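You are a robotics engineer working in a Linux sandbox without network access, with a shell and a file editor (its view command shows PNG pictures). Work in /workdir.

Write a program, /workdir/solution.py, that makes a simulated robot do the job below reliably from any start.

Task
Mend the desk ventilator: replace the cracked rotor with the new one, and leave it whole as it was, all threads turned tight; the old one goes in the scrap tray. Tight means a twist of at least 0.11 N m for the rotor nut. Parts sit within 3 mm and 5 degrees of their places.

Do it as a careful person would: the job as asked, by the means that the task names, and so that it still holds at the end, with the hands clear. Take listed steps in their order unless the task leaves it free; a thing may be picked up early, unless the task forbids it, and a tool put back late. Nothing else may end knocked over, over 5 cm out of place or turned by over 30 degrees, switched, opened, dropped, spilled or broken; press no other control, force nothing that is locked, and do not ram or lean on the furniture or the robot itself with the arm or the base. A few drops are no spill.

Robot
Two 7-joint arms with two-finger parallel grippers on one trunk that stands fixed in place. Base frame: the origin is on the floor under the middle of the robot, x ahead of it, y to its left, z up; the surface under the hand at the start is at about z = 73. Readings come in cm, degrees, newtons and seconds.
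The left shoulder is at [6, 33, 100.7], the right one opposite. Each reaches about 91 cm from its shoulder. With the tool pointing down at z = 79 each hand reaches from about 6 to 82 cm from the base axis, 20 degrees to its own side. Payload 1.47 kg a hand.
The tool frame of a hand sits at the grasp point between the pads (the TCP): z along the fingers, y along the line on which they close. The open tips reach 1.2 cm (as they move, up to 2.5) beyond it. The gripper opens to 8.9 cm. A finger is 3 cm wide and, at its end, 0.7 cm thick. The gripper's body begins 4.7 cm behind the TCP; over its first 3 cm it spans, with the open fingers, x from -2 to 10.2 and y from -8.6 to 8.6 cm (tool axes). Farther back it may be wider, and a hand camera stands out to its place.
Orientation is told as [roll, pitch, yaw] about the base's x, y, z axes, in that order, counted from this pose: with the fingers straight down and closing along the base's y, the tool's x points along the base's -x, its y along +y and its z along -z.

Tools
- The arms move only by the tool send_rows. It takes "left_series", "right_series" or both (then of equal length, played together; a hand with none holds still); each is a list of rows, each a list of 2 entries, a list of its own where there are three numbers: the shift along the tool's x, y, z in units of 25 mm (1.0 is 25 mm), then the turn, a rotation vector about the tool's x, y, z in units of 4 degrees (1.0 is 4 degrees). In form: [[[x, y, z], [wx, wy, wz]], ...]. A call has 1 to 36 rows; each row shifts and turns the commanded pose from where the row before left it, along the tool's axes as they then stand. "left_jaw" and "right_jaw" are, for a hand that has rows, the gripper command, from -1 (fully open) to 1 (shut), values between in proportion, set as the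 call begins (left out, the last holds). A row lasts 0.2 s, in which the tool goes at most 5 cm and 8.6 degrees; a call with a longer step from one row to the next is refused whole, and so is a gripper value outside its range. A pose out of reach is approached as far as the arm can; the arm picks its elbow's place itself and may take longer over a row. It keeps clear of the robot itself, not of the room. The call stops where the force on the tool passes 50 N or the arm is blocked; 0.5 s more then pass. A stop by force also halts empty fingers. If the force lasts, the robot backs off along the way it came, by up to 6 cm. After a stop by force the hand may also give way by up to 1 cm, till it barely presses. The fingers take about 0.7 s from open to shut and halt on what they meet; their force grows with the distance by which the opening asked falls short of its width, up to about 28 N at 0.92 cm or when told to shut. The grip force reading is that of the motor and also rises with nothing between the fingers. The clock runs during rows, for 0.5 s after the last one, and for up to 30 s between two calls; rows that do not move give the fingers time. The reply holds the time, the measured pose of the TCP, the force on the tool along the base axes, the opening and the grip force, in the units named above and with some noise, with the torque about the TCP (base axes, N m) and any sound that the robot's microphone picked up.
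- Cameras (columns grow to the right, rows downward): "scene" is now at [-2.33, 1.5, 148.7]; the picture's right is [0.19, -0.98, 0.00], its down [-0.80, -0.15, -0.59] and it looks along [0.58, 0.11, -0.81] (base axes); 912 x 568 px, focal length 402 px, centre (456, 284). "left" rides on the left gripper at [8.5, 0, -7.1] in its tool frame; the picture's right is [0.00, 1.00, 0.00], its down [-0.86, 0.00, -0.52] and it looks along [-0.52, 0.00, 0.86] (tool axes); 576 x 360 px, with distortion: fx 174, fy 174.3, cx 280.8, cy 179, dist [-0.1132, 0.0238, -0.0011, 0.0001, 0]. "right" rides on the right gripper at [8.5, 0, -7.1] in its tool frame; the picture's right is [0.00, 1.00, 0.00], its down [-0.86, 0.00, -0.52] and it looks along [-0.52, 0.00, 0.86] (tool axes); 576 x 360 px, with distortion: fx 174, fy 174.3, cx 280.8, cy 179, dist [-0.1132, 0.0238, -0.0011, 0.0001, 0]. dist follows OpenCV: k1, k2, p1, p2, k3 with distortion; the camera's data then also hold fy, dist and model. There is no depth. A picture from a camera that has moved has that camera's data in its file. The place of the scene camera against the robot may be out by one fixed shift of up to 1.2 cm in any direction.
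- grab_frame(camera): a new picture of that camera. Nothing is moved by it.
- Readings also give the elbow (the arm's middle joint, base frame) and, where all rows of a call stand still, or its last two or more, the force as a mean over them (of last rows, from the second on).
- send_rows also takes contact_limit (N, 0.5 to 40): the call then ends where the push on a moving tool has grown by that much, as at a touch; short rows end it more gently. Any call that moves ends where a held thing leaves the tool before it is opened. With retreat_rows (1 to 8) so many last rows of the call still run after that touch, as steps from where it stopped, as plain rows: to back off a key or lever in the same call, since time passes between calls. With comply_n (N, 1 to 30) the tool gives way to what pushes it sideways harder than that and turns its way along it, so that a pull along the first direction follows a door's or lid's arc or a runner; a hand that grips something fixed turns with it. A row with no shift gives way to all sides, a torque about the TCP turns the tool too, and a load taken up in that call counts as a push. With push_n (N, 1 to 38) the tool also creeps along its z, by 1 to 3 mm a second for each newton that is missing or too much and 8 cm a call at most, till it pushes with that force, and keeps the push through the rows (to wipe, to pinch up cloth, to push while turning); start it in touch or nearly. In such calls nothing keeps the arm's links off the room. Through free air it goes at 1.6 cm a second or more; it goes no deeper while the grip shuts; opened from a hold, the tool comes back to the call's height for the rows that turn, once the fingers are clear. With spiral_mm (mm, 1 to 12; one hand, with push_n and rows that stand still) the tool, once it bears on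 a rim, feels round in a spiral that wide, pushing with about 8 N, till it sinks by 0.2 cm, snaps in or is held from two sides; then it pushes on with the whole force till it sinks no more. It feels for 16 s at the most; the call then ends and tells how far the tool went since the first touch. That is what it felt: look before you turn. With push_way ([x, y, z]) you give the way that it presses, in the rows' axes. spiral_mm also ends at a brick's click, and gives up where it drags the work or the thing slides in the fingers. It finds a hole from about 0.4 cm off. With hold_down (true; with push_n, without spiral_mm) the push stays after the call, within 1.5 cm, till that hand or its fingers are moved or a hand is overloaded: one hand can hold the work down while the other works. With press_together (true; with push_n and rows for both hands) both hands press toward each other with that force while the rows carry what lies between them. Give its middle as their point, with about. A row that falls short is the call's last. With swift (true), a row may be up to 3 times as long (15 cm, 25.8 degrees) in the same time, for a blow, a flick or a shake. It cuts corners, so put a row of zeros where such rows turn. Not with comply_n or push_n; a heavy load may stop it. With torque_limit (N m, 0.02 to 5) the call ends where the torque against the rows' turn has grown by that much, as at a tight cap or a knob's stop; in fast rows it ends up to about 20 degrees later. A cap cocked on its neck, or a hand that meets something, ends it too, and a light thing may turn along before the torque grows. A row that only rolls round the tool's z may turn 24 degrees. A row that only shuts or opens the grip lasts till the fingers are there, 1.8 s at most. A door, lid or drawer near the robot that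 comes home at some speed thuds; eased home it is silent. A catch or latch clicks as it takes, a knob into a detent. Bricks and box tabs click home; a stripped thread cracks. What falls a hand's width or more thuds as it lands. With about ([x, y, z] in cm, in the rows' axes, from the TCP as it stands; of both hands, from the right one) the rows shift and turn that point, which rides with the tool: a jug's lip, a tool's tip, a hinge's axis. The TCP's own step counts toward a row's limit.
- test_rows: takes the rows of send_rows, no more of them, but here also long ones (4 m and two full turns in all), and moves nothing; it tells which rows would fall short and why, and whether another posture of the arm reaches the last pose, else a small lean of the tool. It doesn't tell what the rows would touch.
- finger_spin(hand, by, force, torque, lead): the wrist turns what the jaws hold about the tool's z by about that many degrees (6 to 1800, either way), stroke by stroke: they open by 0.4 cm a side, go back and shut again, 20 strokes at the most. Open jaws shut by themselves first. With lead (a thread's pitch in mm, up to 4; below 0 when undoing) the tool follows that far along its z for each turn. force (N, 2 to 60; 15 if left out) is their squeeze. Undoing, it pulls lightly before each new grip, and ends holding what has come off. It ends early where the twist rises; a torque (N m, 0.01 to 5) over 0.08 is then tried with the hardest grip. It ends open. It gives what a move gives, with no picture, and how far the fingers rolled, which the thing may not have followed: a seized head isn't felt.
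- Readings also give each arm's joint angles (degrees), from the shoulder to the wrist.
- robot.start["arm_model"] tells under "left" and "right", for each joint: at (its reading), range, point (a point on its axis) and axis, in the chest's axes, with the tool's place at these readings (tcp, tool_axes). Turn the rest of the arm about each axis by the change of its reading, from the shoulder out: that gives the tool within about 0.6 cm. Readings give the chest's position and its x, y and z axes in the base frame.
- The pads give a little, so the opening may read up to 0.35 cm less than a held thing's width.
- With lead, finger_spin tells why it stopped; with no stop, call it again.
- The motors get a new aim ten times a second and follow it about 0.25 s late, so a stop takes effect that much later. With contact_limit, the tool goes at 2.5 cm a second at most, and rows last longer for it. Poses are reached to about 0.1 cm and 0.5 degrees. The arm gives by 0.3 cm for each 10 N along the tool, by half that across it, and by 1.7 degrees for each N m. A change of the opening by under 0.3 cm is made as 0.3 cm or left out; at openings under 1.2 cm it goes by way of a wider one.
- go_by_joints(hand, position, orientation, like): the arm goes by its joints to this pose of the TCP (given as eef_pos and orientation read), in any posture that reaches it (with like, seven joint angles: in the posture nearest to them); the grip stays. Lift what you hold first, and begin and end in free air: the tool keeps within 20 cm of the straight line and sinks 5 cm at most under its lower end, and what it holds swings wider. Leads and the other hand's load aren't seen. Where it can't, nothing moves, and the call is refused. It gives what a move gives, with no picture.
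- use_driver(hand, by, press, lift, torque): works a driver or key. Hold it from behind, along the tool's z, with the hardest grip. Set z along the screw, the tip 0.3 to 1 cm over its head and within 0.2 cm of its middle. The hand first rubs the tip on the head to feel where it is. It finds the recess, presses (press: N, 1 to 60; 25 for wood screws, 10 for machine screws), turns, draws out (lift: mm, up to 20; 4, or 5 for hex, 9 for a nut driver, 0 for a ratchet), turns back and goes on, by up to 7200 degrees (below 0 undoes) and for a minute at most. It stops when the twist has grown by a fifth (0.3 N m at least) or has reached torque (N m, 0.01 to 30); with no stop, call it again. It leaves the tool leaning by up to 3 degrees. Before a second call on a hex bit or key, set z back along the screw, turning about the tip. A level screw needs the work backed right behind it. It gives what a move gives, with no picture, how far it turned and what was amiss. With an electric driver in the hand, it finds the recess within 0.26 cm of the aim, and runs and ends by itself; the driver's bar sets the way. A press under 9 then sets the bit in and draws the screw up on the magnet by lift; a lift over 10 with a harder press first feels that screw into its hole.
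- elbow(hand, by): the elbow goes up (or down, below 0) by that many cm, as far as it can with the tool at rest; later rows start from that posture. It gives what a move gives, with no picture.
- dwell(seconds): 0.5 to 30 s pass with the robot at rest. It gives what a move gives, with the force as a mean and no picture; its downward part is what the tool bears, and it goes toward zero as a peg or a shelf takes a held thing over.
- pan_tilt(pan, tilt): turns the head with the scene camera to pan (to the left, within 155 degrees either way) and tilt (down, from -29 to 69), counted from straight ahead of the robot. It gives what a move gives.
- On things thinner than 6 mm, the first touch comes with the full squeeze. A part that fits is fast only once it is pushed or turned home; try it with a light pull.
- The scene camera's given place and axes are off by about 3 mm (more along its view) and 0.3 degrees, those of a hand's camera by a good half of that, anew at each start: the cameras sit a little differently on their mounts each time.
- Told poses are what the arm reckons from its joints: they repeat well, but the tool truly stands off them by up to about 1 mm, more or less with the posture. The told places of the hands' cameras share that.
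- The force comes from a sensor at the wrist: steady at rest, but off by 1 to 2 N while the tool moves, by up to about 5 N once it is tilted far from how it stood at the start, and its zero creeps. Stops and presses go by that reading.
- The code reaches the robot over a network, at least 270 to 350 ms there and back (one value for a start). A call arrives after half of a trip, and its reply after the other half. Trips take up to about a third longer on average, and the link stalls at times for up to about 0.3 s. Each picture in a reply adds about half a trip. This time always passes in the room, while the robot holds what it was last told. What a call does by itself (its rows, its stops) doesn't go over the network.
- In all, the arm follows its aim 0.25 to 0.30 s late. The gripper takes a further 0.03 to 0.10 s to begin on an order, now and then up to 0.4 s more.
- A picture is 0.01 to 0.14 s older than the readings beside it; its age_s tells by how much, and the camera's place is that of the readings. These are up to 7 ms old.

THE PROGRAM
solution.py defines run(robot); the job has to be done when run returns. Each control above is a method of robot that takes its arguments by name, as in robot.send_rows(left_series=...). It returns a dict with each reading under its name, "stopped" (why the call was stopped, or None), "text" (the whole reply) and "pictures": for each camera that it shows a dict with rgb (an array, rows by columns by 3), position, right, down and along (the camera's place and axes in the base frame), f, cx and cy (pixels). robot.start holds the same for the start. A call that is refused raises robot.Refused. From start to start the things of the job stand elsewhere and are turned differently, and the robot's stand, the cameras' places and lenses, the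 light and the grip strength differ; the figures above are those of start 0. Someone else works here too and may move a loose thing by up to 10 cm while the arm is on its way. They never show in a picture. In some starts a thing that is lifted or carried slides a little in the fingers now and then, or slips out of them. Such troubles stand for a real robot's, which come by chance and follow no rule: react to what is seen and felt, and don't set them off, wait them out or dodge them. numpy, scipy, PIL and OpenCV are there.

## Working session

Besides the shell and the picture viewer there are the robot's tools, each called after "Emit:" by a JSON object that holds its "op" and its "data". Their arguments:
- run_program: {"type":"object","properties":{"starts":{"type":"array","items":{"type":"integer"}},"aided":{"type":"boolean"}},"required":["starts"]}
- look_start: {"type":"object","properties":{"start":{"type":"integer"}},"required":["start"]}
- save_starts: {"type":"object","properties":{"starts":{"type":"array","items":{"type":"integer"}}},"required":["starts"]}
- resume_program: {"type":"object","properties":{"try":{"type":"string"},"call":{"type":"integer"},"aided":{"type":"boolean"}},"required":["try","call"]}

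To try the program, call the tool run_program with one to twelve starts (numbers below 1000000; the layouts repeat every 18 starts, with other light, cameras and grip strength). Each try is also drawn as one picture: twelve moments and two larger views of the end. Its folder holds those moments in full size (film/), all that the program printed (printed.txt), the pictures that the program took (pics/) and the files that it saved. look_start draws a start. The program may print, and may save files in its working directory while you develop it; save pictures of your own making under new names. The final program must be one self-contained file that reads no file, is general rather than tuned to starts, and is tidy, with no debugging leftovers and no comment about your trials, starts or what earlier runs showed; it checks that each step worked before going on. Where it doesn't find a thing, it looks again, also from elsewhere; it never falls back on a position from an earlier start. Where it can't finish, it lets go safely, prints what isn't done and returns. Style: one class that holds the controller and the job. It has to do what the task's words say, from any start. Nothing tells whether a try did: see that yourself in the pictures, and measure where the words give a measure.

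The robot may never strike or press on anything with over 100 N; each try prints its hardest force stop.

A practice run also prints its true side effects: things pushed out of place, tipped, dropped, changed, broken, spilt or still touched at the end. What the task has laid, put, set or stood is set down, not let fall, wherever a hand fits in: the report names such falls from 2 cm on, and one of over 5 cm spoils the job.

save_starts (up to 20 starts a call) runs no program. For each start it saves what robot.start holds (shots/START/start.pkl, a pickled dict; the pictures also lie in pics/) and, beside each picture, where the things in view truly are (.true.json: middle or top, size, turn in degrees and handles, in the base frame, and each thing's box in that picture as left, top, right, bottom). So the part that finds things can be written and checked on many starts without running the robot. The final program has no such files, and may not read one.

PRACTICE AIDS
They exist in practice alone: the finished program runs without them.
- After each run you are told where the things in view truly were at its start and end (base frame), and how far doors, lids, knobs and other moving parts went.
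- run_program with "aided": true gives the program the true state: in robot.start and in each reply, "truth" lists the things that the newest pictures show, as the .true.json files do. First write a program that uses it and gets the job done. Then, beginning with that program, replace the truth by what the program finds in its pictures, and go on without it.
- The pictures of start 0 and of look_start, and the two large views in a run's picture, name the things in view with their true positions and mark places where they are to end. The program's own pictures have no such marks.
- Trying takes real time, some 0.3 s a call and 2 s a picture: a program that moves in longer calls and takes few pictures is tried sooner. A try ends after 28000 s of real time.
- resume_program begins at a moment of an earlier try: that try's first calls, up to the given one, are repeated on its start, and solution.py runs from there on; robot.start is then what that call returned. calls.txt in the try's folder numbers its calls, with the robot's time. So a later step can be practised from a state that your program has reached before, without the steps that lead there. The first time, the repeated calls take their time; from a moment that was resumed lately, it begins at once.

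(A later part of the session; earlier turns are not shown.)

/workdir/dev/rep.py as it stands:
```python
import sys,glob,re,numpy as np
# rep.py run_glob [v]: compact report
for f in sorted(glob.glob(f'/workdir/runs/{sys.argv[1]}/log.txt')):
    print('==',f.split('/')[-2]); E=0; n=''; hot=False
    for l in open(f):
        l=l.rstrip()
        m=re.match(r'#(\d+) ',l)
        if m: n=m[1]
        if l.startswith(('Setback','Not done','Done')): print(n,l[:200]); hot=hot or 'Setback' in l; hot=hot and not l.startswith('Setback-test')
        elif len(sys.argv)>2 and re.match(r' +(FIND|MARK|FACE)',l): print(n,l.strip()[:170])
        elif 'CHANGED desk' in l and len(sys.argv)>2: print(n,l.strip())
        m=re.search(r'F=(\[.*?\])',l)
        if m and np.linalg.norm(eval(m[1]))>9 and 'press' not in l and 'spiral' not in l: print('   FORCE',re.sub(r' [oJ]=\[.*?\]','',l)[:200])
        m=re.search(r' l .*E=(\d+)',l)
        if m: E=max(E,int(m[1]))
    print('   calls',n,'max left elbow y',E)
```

Emit:
{"op": "run_program", "data": {"starts": [0,1,2,3,4,5,8,10,11,13,14,15], "aided": true}}

```text
start 0: the program ran to its end; ended at 2646 s after 1009 calls; force stops 1, the hardest at 76 N; side effects: none; picture: runs/047_start0/film.png
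truly, at the start (base frame, cm): new rotor middle [38.2, 9.9, 74.4], turned 17.0 degrees; front guard middle [59.0, -2.0, 87.9], turned -90.0 degrees; rotor nut middle [59.0, -2.0, 86.0], turned -90.0 degrees; guard clip middle [59.0, 8.8, 87.2], turned -90.0 degrees; guard clip middle [59.0, -12.8, 87.2], turned -90.0 degrees; cracked rotor middle [59.0, -2.6, 83.6], turned -90.0 degrees; scrap top [71.0, 25.2, 73.4], turned -70.0 degrees; herring can middle [53.7, -26.3, 77.8], turned -56.0 degrees; desk ventilator middle [59.0, -2.0, 80.1], turned -90.0 degrees
truly, at the end (base frame, cm): new rotor middle [59.6, -1.6, 83.6], turned 31.0 degrees; front guard middle [59.0, -2.0, 87.9], turned -87.0 degrees; rotor nut middle [59.0, -1.9, 86.1], turned -27.0 degrees; guard clip middle [59.0, 8.9, 87.2], turned -135.0 degrees; guard clip middle [46.5, -22.9, 74.0], turned -89.0 degrees; cracked rotor middle [71.4, 24.7, 74.8], turned -63.0 degrees; scrap top [71.1, 25.2, 73.4], turned -70.0 degrees; tomato paste can middle [53.8, -34.7, 77.8], turned -73.0 degrees; herring can middle [53.8, -26.4, 77.8], turned -56.0 degrees; tomato paste can middle [62.1, -34.7, 77.8], turned -88.0 degrees; divider middle [64.0, -42.7, 78.2], turned -90.0 degrees; divider middle [64.0, -45.5, 78.2], turned -90.0 degrees; divider middle [64.0, -48.3, 78.2], turned -90.0 degrees; tomato paste can middle [62.1, -26.4, 77.8], turned -100.0 degrees; divider block middle [64.0, -45.5, 74.2], turned 0.0 degrees; card tray middle [62.1, -30.5, 74.7], turned -90.0 degrees
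Setback-drop left clip call 55 from r=10.8 b=89 z=21.1 -> r=10.8 b=270 z=14.2 tilt 0
Setback in 'take the left clip off': the left clip is not in the fingers
Setback in 'take the left clip off': the left hand met something on its way
Setback in 'take the left clip off': the left hand met something on its way
Setback in 'take the left clip off': the fingers met something beside the left clip
Setback in 'take the left clip off': the fingers met something beside the left clip
Setback in 'take the left clip off': the left clip is not in the fingers
Setback-test take the left clip off OK 
Setback-drop nut call 523 from r=28.2 b=122 z=31.0 -> r=28.2 b=122 z=1.0 tilt 0
Setback in 'unscrew the nut': the nut is not in the fingers
Setback in 'unscrew the nut': the nut is not in the fingers
Setback-test unscrew the nut OK 
Setback-drop left clip call 720 from r=10.8 b=90 z=19.1 -> r=10.8 b=90 z=14.3 tilt 0
Setback in 'fit the left clip': the left clip is not in the fingers
Setback-test fit the left clip OK 
Setback-drop right clip call 825 from r=25.0 b=237 z=22.0 -> r=24.5 b=239 z=1.0 tilt 180
Setback in 'fit the right clip': the right clip is not in the fingers
Setback in 'fit the right clip': the fingers met something beside the right clip
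Setback in 'fit the right clip': the fingers met something beside the right clip
Setback in 'fit the right clip': the fingers met something beside the right clip
Setback in 'fit the right clip': the fingers met something beside the right clip
Setback in 'fit the right clip': the fingers met something beside the right clip
Setback in 'fit the right clip': the fingers met something beside the right clip
Setback in 'fit the right clip': the fingers met something beside the right clip
Setback-test fit the right clip FAILED 
Not done: fit the right clip

start 1: the program ran to its end; ended at 4049 s after 1669 calls; force stops 0; side effects: none; picture: runs/047_start1/film.png
truly, at the start (base frame, cm): new rotor middle [37.4, 9.7, 74.4], turned -137.0 degrees; front guard middle [59.0, -2.0, 87.9], turned -90.0 degrees; rotor nut middle [59.0, -2.0, 86.0], turned -90.0 degrees; guard clip middle [59.0, 8.8, 87.2], turned -90.0 degrees; guard clip middle [59.0, -12.8, 87.2], turned -90.0 degrees; cracked rotor middle [59.0, -2.6, 83.6], turned -90.0 degrees; scrap top [69.0, 25.3, 73.4], turned -92.0 degrees; herring can middle [53.7, -26.3, 77.8], turned -56.0 degrees; desk ventilator middle [59.0, -2.0, 80.1], turned -90.0 degrees; tomato paste can middle [62.0, -26.3, 77.8], turned -100.0 degrees; tomato paste can middle [53.7, -34.6, 77.8], turned -73.0 degrees; tomato paste can middle [62.0, -34.6, 77.8], turned -88.0 degrees; card tray middle [62.0, -30.5, 74.7], turned -90.0 degrees; herring can middle [70.3, -26.3, 77.8], turned -140.0 degrees; herring can middle [70.3, -34.6, 77.8], turned -139.0 degrees; divider middle [64.0, -42.7, 78.2], turned -90.0 degrees
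truly, at the end (base frame, cm): new rotor middle [58.7, -2.5, 83.6], turned -122.0 degrees; front guard middle [31.6, -16.0, 75.4], turned -120.0 degrees; rotor nut middle [40.1, 24.0, 74.0], turned -104.0 degrees; guard clip middle [38.0, -3.0, 74.0], turned -53.0 degrees; guard clip middle [40.5, -26.9, 74.0], turned -19.0 degrees; cracked rotor middle [69.2, 24.7, 74.8], turned -64.0 degrees; scrap top [69.0, 25.3, 73.4], turned -92.0 degrees; tomato paste can middle [54.1, -34.8, 77.8], turned -73.0 degrees; herring can middle [54.1, -26.5, 77.8], turned -56.0 degrees; tomato paste can middle [62.4, -34.8, 77.8], turned -88.0 degrees; divider middle [64.0, -42.7, 78.2], turned -90.0 degrees; divider middle [64.0, -45.5, 78.2], turned -90.0 degrees; divider middle [64.0, -48.3, 78.2], turned -90.0 degrees; tomato paste can middle [62.4, -26.5, 77.8], turned -100.0 degrees; divider block middle [64.0, -45.5, 74.2], turned 0.0 degrees; card tray middle [62.4, -30.7, 74.7], turned -90.0 degrees
Setback-drop left clip call 61 from r=19.7 b=114 z=26.8 -> r=21.0 b=98 z=1.0 tilt 180
Setback in 'take the left clip off': the left clip is not in the fingers
Setback-test take the left clip off OK 
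Setback-drop right clip call 266 from r=28.5 b=235 z=22.0 -> r=28.8 b=248 z=1.3 tilt 110
Setback in 'take the right clip off': the right clip is not in the fingers
Setback in 'take the right clip off': the right hand met something on its way
Setback in 'take the right clip off': the fingers met something beside the right clip
Setback in 'take the right clip off': the fingers met something beside the right clip
Setback in 'take the right clip off': the fingers met something beside the right clip
Setback in 'take the right clip off': the fingers met something beside the right clip
Setback in 'take the right clip off': the fingers met something beside the right clip
Setback-test take the right clip off OK 
Setback-drop nut call 678 from r=28.2 b=122 z=31.0 -> r=23.8 b=120 z=1.0 tilt 180
Setback in 'unscrew the nut': the nut is not in the fingers
Setback in 'unscrew the nut': the nut cannot be stood up
Setback in 'unscrew the nut': the nut cannot be stood up
Setback-test unscrew the nut OK 
Setback-drop new rotor call 1417 from r=0.0 b=179 z=16.7 -> r=0.1 b=299 z=10.6 tilt 0
Setback in 'fit the new rotor': the new rotor is not in the fingers
Setback in 'fit the new rotor': the new rotor is nowhere to be seen
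Setback in 'fit the new rotor': the new rotor is nowhere to be seen
Setback in 'fit the new rotor': the new rotor is nowhere to be seen
Setback in 'fit the new rotor': the new rotor is not in the fingers
Setback in 'fit the new rotor': the new rotor is nowhere to be seen
Setback in 'fit the new rotor': the fingers met something beside the new rotor
Setback in 'fit the new rotor': the fingers met something beside the new rotor
Setback-test fit the new rotor FAILED 
Not done: fit the new rotor; screw the nut on tight; fit the guard; fit the left clip; fit the right clip

start 2: the program ran to its end; ended at 1823 s after 627 calls; force stops 0; side effects: none; picture: runs/047_start2/film.png
truly, at the start (base frame, cm): new rotor middle [48.3, 21.4, 74.4], turned 82.0 degrees; front guard middle [59.0, -2.0, 87.9], turned -90.0 degrees; rotor nut middle [59.0, -2.0, 86.0], turned -90.0 degrees; guard clip middle [59.0, 8.8, 87.2], turned -90.0 degrees; guard clip middle [59.0, -12.8, 87.2], turned -90.0 degrees; cracked rotor middle [59.0, -2.6, 83.6], turned -90.0 degrees; scrap top [71.6, 23.5, 73.4], turned -79.0 degrees; herring can middle [53.7, -26.3, 77.8], turned -56.0 degrees; desk ventilator middle [59.0, -2.0, 80.1], turned -90.0 degrees; tomato paste can middle [53.7, -34.6, 77.8], turned -73.0 degrees; tomato paste can middle [62.0, -26.3, 77.8], turned -100.0 degrees
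truly, at the end (base frame, cm): new rotor middle [58.7, -1.2, 83.6], turned 69.0 degrees; front guard middle [58.4, -1.8, 87.9], turned -88.0 degrees; rotor nut middle [58.5, -1.9, 86.1], turned -52.0 degrees; guard clip middle [61.1, 8.6, 87.2], turned -91.0 degrees; guard clip middle [55.8, -12.3, 87.2], turned 3.0 degrees; cracked rotor middle [71.1, 22.8, 74.8], turned -100.0 degrees; scrap top [71.6, 23.5, 73.4], turned -79.0 degrees; tomato paste can middle [53.7, -34.6, 77.8], turned -73.0 degrees; herring can middle [53.7, -26.3, 77.8], turned -56.0 degrees; tomato paste can middle [62.0, -34.6, 77.8], turned -88.0 degrees; divider middle [64.0, -42.7, 78.2], turned -90.0 degrees; divider middle [64.0, -45.5, 78.2], turned -90.0 degrees; divider middle [64.0, -48.3, 78.2], turned -90.0 degrees; tomato paste can middle [62.0, -26.3, 77.8], turned -100.0 degrees; divider block middle [64.0, -45.5, 74.2], turned 0.0 degrees; card tray middle [62.0, -30.5, 74.7], turned -90.0 degrees
Setback-drop right clip call 93 from r=24.0 b=238 z=22.0 -> r=24.2 b=242 z=1.0 tilt 0
Setback in 'take the right clip off': the right clip is not in the fingers
Setback-test take the right clip off OK 
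Setback-drop nut call 179 from r=0.1 b=48 z=20.0 -> r=0.1 b=22 z=13.6 tilt 0
Setback in 'unscrew the nut': the nut is not in the fingers
Setback-test unscrew the nut OK 
Setback-drop old rotor call 223 from r=19.2 b=63 z=22.1 -> r=23.7 b=62 z=2.6 tilt 13
Setback in 'put the old rotor in the scrap tray': the old rotor is not in the fingers
Setback-test put the old rotor in the scrap tray OK 
Setback in 'fit the guard': the guard does not go onto its seat
Setback-drop right clip call 465 from r=12.9 b=250 z=22.0 -> r=10.8 b=75 z=14.2 tilt 0
Setback in 'fit the right clip': the right clip is not in the fingers
Setback-test fit the right clip OK 
Done.

start 3: the program ran to its end; ended at 1260 s after 511 calls; force stops 0; side effects: none; picture: runs/047_start3/film.png
truly, at the start (base frame, cm): new rotor middle [52.4, 27.3, 74.4], turned 64.0 degrees; front guard middle [59.0, -2.0, 87.9], turned -90.0 degrees; rotor nut middle [59.0, -2.0, 86.0], turned -90.0 degrees; guard clip middle [59.0, 8.8, 87.2], turned -90.0 degrees; guard clip middle [59.0, -12.8, 87.2], turned -90.0 degrees; cracked rotor middle [59.0, -2.6, 83.6], turned -90.0 degrees; scrap top [79.3, 20.8, 73.4], turned -90.0 degrees; herring can middle [53.7, -26.3, 77.8], turned -56.0 degrees; desk ventilator middle [59.0, -2.0, 80.1], turned -90.0 degrees; tomato paste can middle [62.0, -26.3, 77.8], turned -100.0 degrees; tomato paste can middle [53.7, -34.6, 77.8], turned -73.0 degrees; tomato paste can middle [62.0, -34.6, 77.8], turned -88.0 degrees; card tray middle [62.0, -30.5, 74.7], turned -90.0 degrees; herring can middle [70.3, -26.3, 77.8], turned -140.0 degrees; herring can middle [70.3, -34.6, 77.8], turned -139.0 degrees; divider middle [64.0, -42.7, 78.2], turned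 -90.0 degrees
truly, at the end (base frame, cm): new rotor middle [59.0, -1.3, 83.6], turned 76.0 degrees; front guard middle [35.0, -14.1, 75.4], turned -119.0 degrees; rotor nut middle [37.9, 11.5, 74.0], turned -73.0 degrees; guard clip middle [38.0, 4.1, 74.0], turned -105.0 degrees; guard clip middle [40.6, -27.0, 74.0], turned -89.0 degrees; cracked rotor middle [79.7, 20.6, 74.8], turned -7.0 degrees; scrap top [79.3, 20.8, 73.4], turned -90.0 degrees; tomato paste can middle [53.7, -34.6, 77.8], turned -73.0 degrees; herring can middle [53.7, -26.3, 77.8], turned -56.0 degrees; tomato paste can middle [62.0, -34.6, 77.8], turned -88.0 degrees; divider middle [64.0, -42.7, 78.2], turned -90.0 degrees; divider middle [64.0, -45.5, 78.2], turned -90.0 degrees; divider middle [64.0, -48.3, 78.2], turned -90.0 degrees; tomato paste can middle [62.0, -26.3, 77.8], turned -100.0 degrees; divider block middle [64.0, -45.5, 74.2], turned 0.0 degrees; card tray middle [62.0, -30.5, 74.7], turned -90.0 degrees
Setback-drop old rotor call 160 from r=8.5 b=48 z=22.0 -> r=2.3 b=36 z=11.3 tilt 20
Setback in 'put the old rotor in the scrap tray': the old rotor is not in the fingers
Setback in 'put the old rotor in the scrap tray': the old rotor is not in the fingers
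Setback-test put the old rotor in the scrap tray OK 
Setback in 'fit the new rotor': the new rotor is not in the fingers
Setback in 'fit the new rotor': the new rotor is not in the fingers
Setback-drop new rotor call 353 from r=0.0 b=1 z=18.8 -> r=0.1 b=121 z=10.6 tilt 0
Setback in 'fit the new rotor': the new rotor is not in the fingers
Setback in 'fit the new rotor': the new rotor is nowhere to be seen
Setback in 'fit the new rotor': the new rotor is nowhere to be seen
Setback in 'fit the new rotor': the new rotor is nowhere to be seen
Setback in 'fit the new rotor': the new rotor is nowhere to be seen
Setback in 'fit the new rotor': the new rotor is nowhere to be seen
Setback-test fit the new rotor FAILED 
Not done: fit the new rotor; screw the nut on tight; fit the guard; fit the left clip; fit the right clip

start 4: the program ran to its end; ended at 1048 s after 434 calls; force stops 0; side effects: none; picture: runs/047_start4/film.png
truly, at the start (base frame, cm): new rotor middle [49.2, 34.8, 74.4], turned -109.0 degrees; front guard middle [59.0, 3.0, 87.9], turned -90.0 degrees; rotor nut middle [59.0, 3.0, 86.0], turned -90.0 degrees; guard clip middle [59.0, 13.8, 87.2], turned -90.0 degrees; guard clip middle [59.0, -7.8, 87.2], turned -90.0 degrees; cracked rotor middle [59.0, 2.4, 83.6], turned -90.0 degrees; scrap top [75.0, 29.5, 73.4], turned -77.0 degrees; herring can middle [53.7, -21.3, 77.8], turned -56.0 degrees; tomato paste can middle [53.7, -29.6, 77.8], turned -73.0 degrees; desk ventilator middle [59.0, 3.0, 80.1], turned -90.0 degrees; tomato paste can middle [62.0, -21.3, 77.8], turned -100.0 degrees; tomato paste can middle [62.0, -29.6, 77.8], turned -88.0 degrees; card tray middle [62.0, -25.5, 74.7], turned -90.0 degrees
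truly, at the end (base frame, cm): new rotor middle [59.3, 2.5, 83.6], turned -49.0 degrees; front guard middle [34.9, -9.1, 75.4], turned -121.0 degrees; rotor nut middle [38.0, 16.4, 74.0], turned -90.0 degrees; guard clip middle [38.1, 9.0, 74.0], turned -91.0 degrees; guard clip middle [39.9, -24.0, 74.0], turned -90.0 degrees; cracked rotor middle [75.3, 28.9, 74.8], turned -64.0 degrees; scrap top [75.0, 29.5, 73.4], turned -77.0 degrees; tomato paste can middle [53.7, -29.6, 77.8], turned -73.0 degrees; divider middle [64.0, -43.3, 78.2], turned -90.0 degrees; divider middle [64.0, -40.5, 78.2], turned -90.0 degrees; divider middle [64.0, -37.7, 78.2], turned -90.0 degrees; tomato paste can middle [62.0, -29.6, 77.8], turned -88.0 degrees; herring can middle [53.7, -21.3, 77.8], turned -56.0 degrees; desk ventilator middle [58.9, 3.0, 80.1], turned -91.0 degrees; divider block middle [64.0, -40.5, 74.2], turned 0.0 degrees; tomato paste can middle [62.0, -21.3, 77.8], turned -100.0 degrees
Setback-drop left clip call 53 from r=10.9 b=90 z=21.6 -> r=10.9 b=90 z=14.3 tilt 0
Setback in 'take the left clip off': the left clip is not in the fingers
Setback-test take the left clip off OK 
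Setback in 'fit the new rotor': the new rotor is not in the fingers
Setback-drop new rotor call 244 from r=0.1 b=17 z=16.7 -> r=0.1 b=302 z=10.6 tilt 0
Setback in 'fit the new rotor': the new rotor is not in the fingers
Setback in 'fit the new rotor': the new rotor is nowhere to be seen
Setback in 'fit the new rotor': the new rotor is nowhere to be seen
Setback in 'fit the new rotor': the new rotor is nowhere to be seen
Setback in 'fit the new rotor': the new rotor is nowhere to be seen
Setback in 'fit the new rotor': the new rotor is nowhere to be seen
Setback in 'fit the new rotor': the new rotor is nowhere to be seen
Setback-test fit the new rotor FAILED 
Not done: fit the new rotor; screw the nut on tight; fit the guard; fit the left clip; fit the right clip

start 5: the program ran to its end; ended at 1071 s after 445 calls; force stops 0; side effects: none; picture: runs/047_start5/film.png
truly, at the start (base frame, cm): new rotor middle [45.0, 24.8, 74.4], turned 135.0 degrees; front guard middle [59.0, -2.0, 87.9], turned -90.0 degrees; rotor nut middle [59.0, -2.0, 86.0], turned -90.0 degrees; guard clip middle [59.0, 8.8, 87.2], turned -90.0 degrees; guard clip middle [59.0, -12.8, 87.2], turned -90.0 degrees; cracked rotor middle [59.0, -2.6, 83.6], turned -90.0 degrees; scrap top [70.4, 24.4, 73.4], turned -96.0 degrees; desk ventilator middle [59.0, -2.0, 80.1], turned -90.0 degrees; herring can middle [53.7, -26.4, 77.8], turned -56.0 degrees; tomato paste can middle [53.7, -34.7, 77.8], turned -73.0 degrees; scrap tray middle [70.4, 24.4, 74.4], turned -96.0 degrees; tomato paste can middle [62.0, -26.3, 77.8], turned -100.0 degrees
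truly, at the end (base frame, cm): new rotor middle [58.2, -1.8, 83.6], turned 166.0 degrees; front guard middle [35.0, -14.0, 75.4], turned -122.0 degrees; rotor nut middle [37.5, 11.5, 74.0], turned -91.0 degrees; guard clip middle [38.0, 4.1, 74.0], turned -105.0 degrees; guard clip middle [40.4, -26.9, 74.0], turned -83.0 degrees; cracked rotor middle [70.6, 23.7, 74.8], turned -66.0 degrees; scrap top [70.4, 24.4, 73.4], turned -96.0 degrees; tomato paste can middle [53.7, -34.7, 77.8], turned -73.0 degrees; herring can middle [53.7, -26.4, 77.8], turned -56.0 degrees; tomato paste can middle [62.0, -34.7, 77.8], turned -88.0 degrees; divider middle [64.0, -42.7, 78.2], turned -90.0 degrees; divider middle [64.0, -45.5, 78.2], turned -90.0 degrees; divider middle [64.0, -48.3, 78.2], turned -90.0 degrees; tomato paste can middle [62.0, -26.4, 77.8], turned -100.0 degrees; divider block middle [64.0, -45.5, 74.2], turned 0.0 degrees; card tray middle [62.0, -30.5, 74.7], turned -90.0 degrees
Setback-drop right clip call 92 from r=23.9 b=239 z=22.0 -> r=22.0 b=241 z=1.0 tilt 0
Setback in 'take the right clip off': the right clip is not in the fingers
Setback-test take the right clip off OK 
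Setback-drop new rotor call 225 from r=0.1 b=35 z=19.2 -> r=0.0 b=45 z=10.6 tilt 0
Setback in 'fit the new rotor': the new rotor is not in the fingers
Setback in 'fit the new rotor': the new rotor is nowhere to be seen
Setback in 'fit the new rotor': the new rotor is nowhere to be seen
Setback in 'fit the new rotor': the new rotor is nowhere to be seen
Setback in 'fit the new rotor': the new rotor is nowhere to be seen
Setback in 'fit the new rotor': the new rotor is nowhere to be seen
Setback in 'fit the new rotor': the new rotor is nowhere to be seen
Setback in 'fit the new rotor': the new rotor is nowhere to be seen
Setback-test fit the new rotor FAILED 
Not done: fit the new rotor; screw the nut on tight; fit the guard; fit the left clip; fit the right clip

start 8: the program ran to its end; ended at 2107 s after 802 calls; force stops 1, the hardest at 71 N; side effects: none; picture: runs/047_start8/film.png
truly, at the start (base frame, cm): new rotor middle [40.2, 23.8, 74.4], turned 19.0 degrees; front guard middle [59.0, -2.0, 87.9], turned -90.0 degrees; rotor nut middle [59.0, -2.0, 86.0], turned -90.0 degrees; guard clip middle [59.0, 8.8, 87.2], turned -90.0 degrees; guard clip middle [59.0, -12.8, 87.2], turned -90.0 degrees; cracked rotor middle [59.0, -2.6, 83.6], turned -90.0 degrees; scrap top [68.9, 28.1, 73.4], turned -97.0 degrees; herring can middle [53.7, -26.4, 77.8], turned -56.0 degrees
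truly, at the end (base frame, cm): 
Setback-drop guard call 111 from r=14.1 b=206 z=22.0 -> r=12.9 b=210 z=9.5 tilt 60
Setback in 'take the guard off': the guard is not in the fingers
Setback-test take the guard off OK 
Setback-drop old rotor call 205 from r=12.8 b=72 z=22.1 -> r=17.5 b=44 z=1.4 tilt 180
Setback in 'put the old rotor in the scrap tray': the old rotor is not in the fingers
Setback in 'put the old rotor in the scrap tray': the old rotor is not in the fingers
Setback in 'put the old rotor in the scrap tray': the old rotor is not in the fingers
Setback in 'put the old rotor in the scrap tray': stopped in row 12 (left hand): the held thing left the tool; the commanded pose is now the measured one
Setback-test put the old rotor in the scrap tray OK 
Setback in 'fit the guard': the guard is not in the fingers
Setback in 'fit the guard': the guard is not in the fingers
Setback in 'fit the guard': the guard is not in the fingers
Setback in 'fit the guard': the guard is not in the fingers
Setback-test fit the guard OK 
Setback-drop left clip call 590 from r=17.5 b=156 z=22.0 -> r=22.1 b=165 z=1.0 tilt 0
Setback in 'fit the left clip': the left clip is not in the fingers
Setback-test fit the left clip OK 
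Done.

start 10: the program ran to its end; ended at 2082 s after 758 calls; force stops 0; side effects: none; picture: runs/047_start10/film.png
truly, at the start (base frame, cm): new rotor middle [43.1, 22.6, 74.4], turned -81.0 degrees; front guard middle [59.0, -2.0, 87.9], turned -90.0 degrees; rotor nut middle [59.0, -2.0, 86.0], turned -90.0 degrees; guard clip middle [59.0, 8.8, 87.2], turned -90.0 degrees; guard clip middle [59.0, -12.8, 87.2], turned -90.0 degrees; cracked rotor middle [59.0, -2.6, 83.6], turned -90.0 degrees; scrap top [73.5, 25.2, 73.4], turned -104.0 degrees; herring can middle [53.7, -26.3, 77.8], turned -56.0 degrees; desk ventilator middle [59.0, -2.0, 80.1], turned -90.0 degrees; tomato paste can middle [53.7, -34.6, 77.8], turned -73.0 degrees; tomato paste can middle [62.0, -26.3, 77.8], turned -100.0 degrees; tomato paste can middle [62.0, -34.6, 77.8], turned -88.0 degrees
truly, at the end (base frame, cm): new rotor middle [58.9, -2.6, 83.6], turned -82.0 degrees; front guard middle [58.7, -2.0, 87.9], turned -88.0 degrees; rotor nut middle [58.8, -2.0, 86.1], turned -56.0 degrees; guard clip middle [58.9, 8.8, 87.2], turned 55.0 degrees; guard clip middle [58.6, -12.8, 87.2], turned -161.0 degrees; cracked rotor middle [74.9, 28.4, 74.8], turned 64.0 degrees; scrap top [74.4, 27.7, 73.4], turned -106.0 degrees; tomato paste can middle [53.7, -34.6, 77.8], turned -73.0 degrees; herring can middle [53.7, -26.3, 77.8], turned -56.0 degrees; tomato paste can middle [62.0, -34.6, 77.8], turned -88.0 degrees; divider middle [64.0, -42.7, 78.2], turned -90.0 degrees; divider middle [64.0, -45.5, 78.2], turned -90.0 degrees; divider middle [64.0, -48.3, 78.2], turned -90.0 degrees; tomato paste can middle [62.0, -26.3, 77.8], turned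 -100.0 degrees; divider block middle [64.0, -45.5, 74.2], turned 0.0 degrees; card tray middle [62.0, -30.5, 74.7], turned -90.0 degrees
Setback-drop left clip call 51 from r=10.8 b=90 z=18.8 -> r=12.8 b=83 z=1.3 tilt 110
Setback in 'take the left clip off': the left clip is not in the fingers
Setback-test take the left clip off OK 
Setback-drop right clip call 262 from r=28.5 b=235 z=22.1 -> r=28.2 b=236 z=1.3 tilt 110
Setback in 'take the right clip off': the right clip is not in the fingers
Setback-test take the right clip off OK 
Setback-drop old rotor call 451 from r=19.6 b=62 z=22.0 -> r=14.9 b=58 z=1.4 tilt 0
Setback in 'put the old rotor in the scrap tray': the old rotor is not in the fingers
Setback in 'put the old rotor in the scrap tray': something is in the way of the old rotor
Setback-test put the old rotor in the scrap tray OK 
Setback-drop nut call 620 from r=0.1 b=207 z=20.9 -> r=0.0 b=79 z=13.6 tilt 0
Setback in 'screw the nut on tight': the nut is not in the fingers
Setback-test screw the nut on tight OK 
Done.

start 11: the program ran to its end; ended at 1702 s after 608 calls; force stops 1, the hardest at 50 N; side effects: none; picture: runs/047_start11/film.png
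truly, at the start (base frame, cm): new rotor middle [48.0, 29.6, 74.4], turned 60.0 degrees; front guard middle [59.0, -2.0, 87.9], turned -90.0 degrees; rotor nut middle [59.0, -2.0, 86.0], turned -90.0 degrees; guard clip middle [59.0, 8.8, 87.2], turned -90.0 degrees; guard clip middle [59.0, -12.8, 87.2], turned -90.0 degrees; cracked rotor middle [59.0, -2.6, 83.6], turned -90.0 degrees; scrap top [74.7, 25.0, 73.4], turned -105.0 degrees; herring can middle [53.7, -26.3, 77.8], turned -56.0 degrees; desk ventilator middle [59.0, -2.0, 80.1], turned -90.0 degrees; tomato paste can middle [53.7, -34.6, 77.8], turned -73.0 degrees; tomato paste can middle [62.0, -26.3, 77.8], turned -100.0 degrees
truly, at the end (base frame, cm): new rotor middle [58.5, -1.5, 83.6], turned 121.0 degrees; front guard middle [58.7, -2.0, 87.9], turned -92.0 degrees; rotor nut middle [58.8, -2.0, 86.0], turned -10.0 degrees; guard clip middle [58.8, 8.8, 87.2], turned -90.0 degrees; guard clip middle [58.8, -12.8, 87.2], turned -90.0 degrees; cracked rotor middle [75.1, 24.5, 74.8], turned -63.0 degrees; scrap top [74.7, 25.0, 73.4], turned -105.0 degrees; tomato paste can middle [53.7, -34.6, 77.8], turned -73.0 degrees; herring can middle [53.7, -26.3, 77.8], turned -56.0 degrees; tomato paste can middle [62.0, -34.6, 77.8], turned -88.0 degrees; divider middle [64.0, -42.7, 78.2], turned -90.0 degrees; divider middle [64.0, -45.5, 78.2], turned -90.0 degrees; divider middle [64.0, -48.3, 78.2], turned -90.0 degrees; tomato paste can middle [62.0, -26.3, 77.8], turned -100.0 degrees; divider block middle [64.0, -45.5, 74.2], turned 0.0 degrees; card tray middle [62.0, -30.5, 74.7], turned -90.0 degrees
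Setback-drop nut call 138 from r=28.2 b=122 z=31.0 -> r=28.1 b=122 z=28.6 tilt 1
Setback in 'unscrew the nut': the nut is not in the fingers
Setback-test unscrew the nut OK 
Setback-drop old rotor call 303 from r=0.1 b=141 z=18.2 -> r=0.1 b=240 z=10.6 tilt 0
Setback in 'put the old rotor in the scrap tray': the old rotor is not in the fingers
Setback-test put the old rotor in the scrap tray OK 
Setback-drop nut call 395 from r=0.1 b=355 z=21.2 -> r=0.1 b=256 z=13.6 tilt 0
Setback in 'screw the nut on tight': the nut is not in the fingers
Setback-test screw the nut on tight OK 
Setback-drop left clip call 487 from r=10.8 b=90 z=21.5 -> r=10.7 b=90 z=14.3 tilt 0
Setback in 'fit the left clip': the left clip is not in the fingers
Setback-test fit the left clip OK 
Done.

start 13: the program ran to its end; ended at 798 s after 374 calls; force stops 0; side effects: none; picture: runs/047_start13/film.png
truly, at the start (base frame, cm): new rotor middle [57.9, 25.9, 74.4], turned -1.0 degrees; front guard middle [59.0, 3.0, 87.9], turned -90.0 degrees; rotor nut middle [59.0, 3.0, 86.0], turned -90.0 degrees; guard clip middle [59.0, 13.8, 87.2], turned -90.0 degrees; guard clip middle [59.0, -7.8, 87.2], turned -90.0 degrees; cracked rotor middle [59.0, 2.4, 83.6], turned -90.0 degrees; scrap top [76.5, 28.3, 73.4], turned -87.0 degrees; desk ventilator middle [59.0, 3.0, 80.1], turned -90.0 degrees; herring can middle [53.7, -21.4, 77.8], turned -56.0 degrees
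truly, at the end (base frame, cm): new rotor middle [57.7, 25.9, 74.4], turned 2.0 degrees; front guard middle [59.0, 2.9, 87.9], turned -90.0 degrees; rotor nut middle [59.0, 3.0, 86.0], turned -90.0 degrees; guard clip middle [51.8, 25.3, 74.3], turned -66.0 degrees; guard clip middle [59.1, -7.8, 87.2], turned -90.0 degrees; cracked rotor middle [59.0, 2.4, 83.6], turned -90.0 degrees; scrap top [76.5, 28.3, 73.4], turned -87.0 degrees; tomato paste can middle [53.7, -29.7, 77.8], turned -73.0 degrees; divider middle [64.0, -43.3, 78.2], turned -90.0 degrees; divider middle [64.0, -40.5, 78.2], turned -90.0 degrees; divider middle [64.0, -37.7, 78.2], turned -90.0 degrees; tomato paste can middle [62.0, -29.7, 77.8], turned -88.0 degrees; herring can middle [53.7, -21.4, 77.8], turned -56.0 degrees; desk ventilator middle [59.0, 3.0, 80.1], turned -90.0 degrees; divider block middle [64.0, -40.5, 74.2], turned 0.0 degrees; tomato paste can middle [62.0, -21.3, 77.8], turned -100.0 degrees
Setback-drop left clip call 53 from r=10.8 b=90 z=18.8 -> r=18.5 b=86 z=1.3 tilt 110
Setback in 'take the left clip off': the left clip is not in the fingers
Setback in 'take the left clip off': the left clip is nowhere to be seen
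Setback in 'take the left clip off': the left clip is nowhere to be seen
Setback in 'take the left clip off': the left clip is nowhere to be seen
Setback in 'take the left clip off': the left clip is nowhere to be seen
Setback in 'take the left clip off': the left clip is not in the fingers
Setback in 'take the left clip off': the left clip is nowhere to be seen
Setback in 'take the left clip off': the left clip is nowhere to be seen
Setback-test take the left clip off FAILED 
Not done: take the left clip off; take the right clip off; take the guard off; unscrew the nut; put the old rotor in the scrap tray; fit the new rotor; screw the nut on tight; fit the guard; fit the left clip; fit the right clip

start 14: the program ran to its end; ended at 1220 s after 496 calls; force stops 0; side effects: none; picture: runs/047_start14/film.png
truly, at the start (base frame, cm): new rotor middle [53.9, 22.8, 74.4], turned -104.0 degrees; front guard middle [64.0, -2.0, 87.9], turned -90.0 degrees; rotor nut middle [64.0, -2.0, 86.0], turned -90.0 degrees; guard clip middle [64.0, 8.8, 87.2], turned -90.0 degrees; guard clip middle [64.0, -12.8, 87.2], turned -90.0 degrees; cracked rotor middle [64.0, -2.6, 83.6], turned -90.0 degrees; scrap top [81.3, 22.7, 73.4], turned -84.0 degrees; herring can middle [58.7, -26.3, 77.8], turned -56.0 degrees; desk ventilator middle [64.0, -2.0, 80.1], turned -90.0 degrees; tomato paste can middle [58.7, -34.6, 77.8], turned -73.0 degrees
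truly, at the end (base frame, cm): new rotor middle [63.8, -2.5, 83.6], turned -87.0 degrees; front guard middle [39.6, -14.0, 75.4], turned -149.0 degrees; rotor nut middle [42.6, 12.0, 74.0], turned -79.0 degrees; guard clip middle [43.0, 4.0, 74.0], turned -104.0 degrees; guard clip middle [45.1, -28.8, 74.0], turned -90.0 degrees; cracked rotor middle [81.7, 22.1, 74.8], turned -67.0 degrees; scrap top [81.3, 22.7, 73.4], turned -84.0 degrees; tomato paste can middle [58.7, -34.6, 77.8], turned -73.0 degrees; herring can middle [58.7, -26.3, 77.8], turned -56.0 degrees; tomato paste can middle [67.0, -34.6, 77.8], turned -88.0 degrees; divider middle [69.0, -42.7, 78.2], turned -90.0 degrees; divider middle [69.0, -45.5, 78.2], turned -90.0 degrees; divider middle [69.0, -48.3, 78.2], turned -90.0 degrees; tomato paste can middle [67.0, -26.3, 77.8], turned -100.0 degrees; divider block middle [69.0, -45.5, 74.2], turned 0.0 degrees; card tray middle [67.0, -30.5, 74.7], turned -90.0 degrees
Setback-drop guard call 116 from r=7.3 b=206 z=22.0 -> r=23.2 b=198 z=2.5 tilt 180
Setback in 'take the guard off': the guard is not in the fingers
Setback-test take the guard off OK 
Setback-drop new rotor call 266 from r=0.0 b=114 z=18.6 -> r=0.1 b=324 z=10.6 tilt 0
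Setback in 'fit the new rotor': the new rotor is not in the fingers
Setback in 'fit the new rotor': the new rotor is not in the fingers
Setback in 'fit the new rotor': the new rotor is nowhere to be seen
Setback in 'fit the new rotor': the new rotor is nowhere to be seen
Setback in 'fit the new rotor': the new rotor is nowhere to be seen
Setback in 'fit the new rotor': the new rotor is nowhere to be seen
Setback in 'fit the new rotor': the new rotor is nowhere to be seen
Setback in 'fit the new rotor': the new rotor is nowhere to be seen
Setback-test fit the new rotor FAILED 
Not done: fit the new rotor; screw the nut on tight; fit the guard; fit the left clip; fit the right clip

start 15: the program ran to its end; ended at 1810 s after 753 calls; force stops 0; side effects: none; picture: runs/047_start15/film.png
truly, at the start (base frame, cm): new rotor middle [44.1, 31.6, 74.4], turned 14.0 degrees; front guard middle [64.0, 3.0, 87.9], turned -90.0 degrees; rotor nut middle [64.0, 3.0, 86.0], turned -90.0 degrees; guard clip middle [64.0, 13.8, 87.2], turned -90.0 degrees; guard clip middle [64.0, -7.8, 87.2], turned -90.0 degrees; cracked rotor middle [64.0, 2.4, 83.6], turned -90.0 degrees; scrap top [88.3, 20.9, 73.4], turned -106.0 degrees; herring can middle [58.7, -21.4, 77.8], turned -56.0 degrees; desk ventilator middle [64.0, 3.0, 80.1], turned -90.0 degrees; tomato paste can middle [58.7, -29.7, 77.8], turned -73.0 degrees; tomato paste can middle [67.0, -21.3, 77.8], turned -100.0 degrees
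truly, at the end (base frame, cm): new rotor middle [64.4, 3.5, 83.6], turned 53.0 degrees; front guard middle [40.0, -9.1, 75.4], turned -38.0 degrees; rotor nut middle [43.0, 16.9, 74.0], turned -131.0 degrees; guard clip middle [43.1, 8.9, 74.0], turned -90.0 degrees; guard clip middle [45.0, -23.9, 74.0], turned -43.0 degrees; cracked rotor middle [88.5, 20.3, 74.8], turned -73.0 degrees; scrap top [88.3, 20.9, 73.4], turned -106.0 degrees; tomato paste can middle [58.7, -29.7, 77.8], turned -73.0 degrees; herring can middle [58.7, -21.4, 77.8], turned -56.0 degrees; divider middle [69.0, -43.3, 78.2], turned -90.0 degrees; divider middle [69.0, -40.5, 78.2], turned -90.0 degrees; tomato paste can middle [67.0, -29.7, 77.8], turned -88.0 degrees; divider middle [69.0, -37.7, 78.2], turned -90.0 degrees; desk ventilator middle [64.0, 3.1, 80.1], turned -89.0 degrees; divider block middle [69.0, -40.5, 74.2], turned 0.0 degrees; tomato paste can middle [67.0, -21.3, 77.8], turned -100.0 degrees
Setback-drop right clip call 90 from r=27.3 b=238 z=22.0 -> r=20.5 b=234 z=1.3 tilt 110
Setback in 'take the right clip off': the right clip is not in the fingers
Setback in 'take the right clip off': the right clip is not in the fingers
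Setback in 'take the right clip off': the right clip is not in the fingers
Setback in 'take the right clip off': the right clip is not in the fingers
Setback-test take the right clip off OK 
Setback-drop guard call 365 from r=12.2 b=206 z=22.1 -> r=11.5 b=207 z=9.7 tilt 66
Setback in 'take the guard off': the guard is not in the fingers
Setback in 'take the guard off': the guard is not in the fingers
Setback in 'take the guard off': the guard is not in the fingers
Setback-test take the guard off OK 
Setback in 'fit the new rotor': the new rotor is not in the fingers
Setback-drop new rotor call 563 from r=0.0 b=18 z=16.7 -> r=0.2 b=307 z=10.6 tilt 0
Setback in 'fit the new rotor': the new rotor is not in the fingers
Setback in 'fit the new rotor': the new rotor is nowhere to be seen
Setback in 'fit the new rotor': the new rotor is nowhere to be seen
Setback in 'fit the new rotor': the new rotor is nowhere to be seen
Setback in 'fit the new rotor': the new rotor is nowhere to be seen
Setback in 'fit the new rotor': the new rotor is nowhere to be seen
Setback in 'fit the new rotor': the new rotor is nowhere to be seen
Setback-test fit the new rotor FAILED 
Not done: fit the new rotor; screw the nut on tight; fit the guard; fit the left clip; fit the right clip
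```

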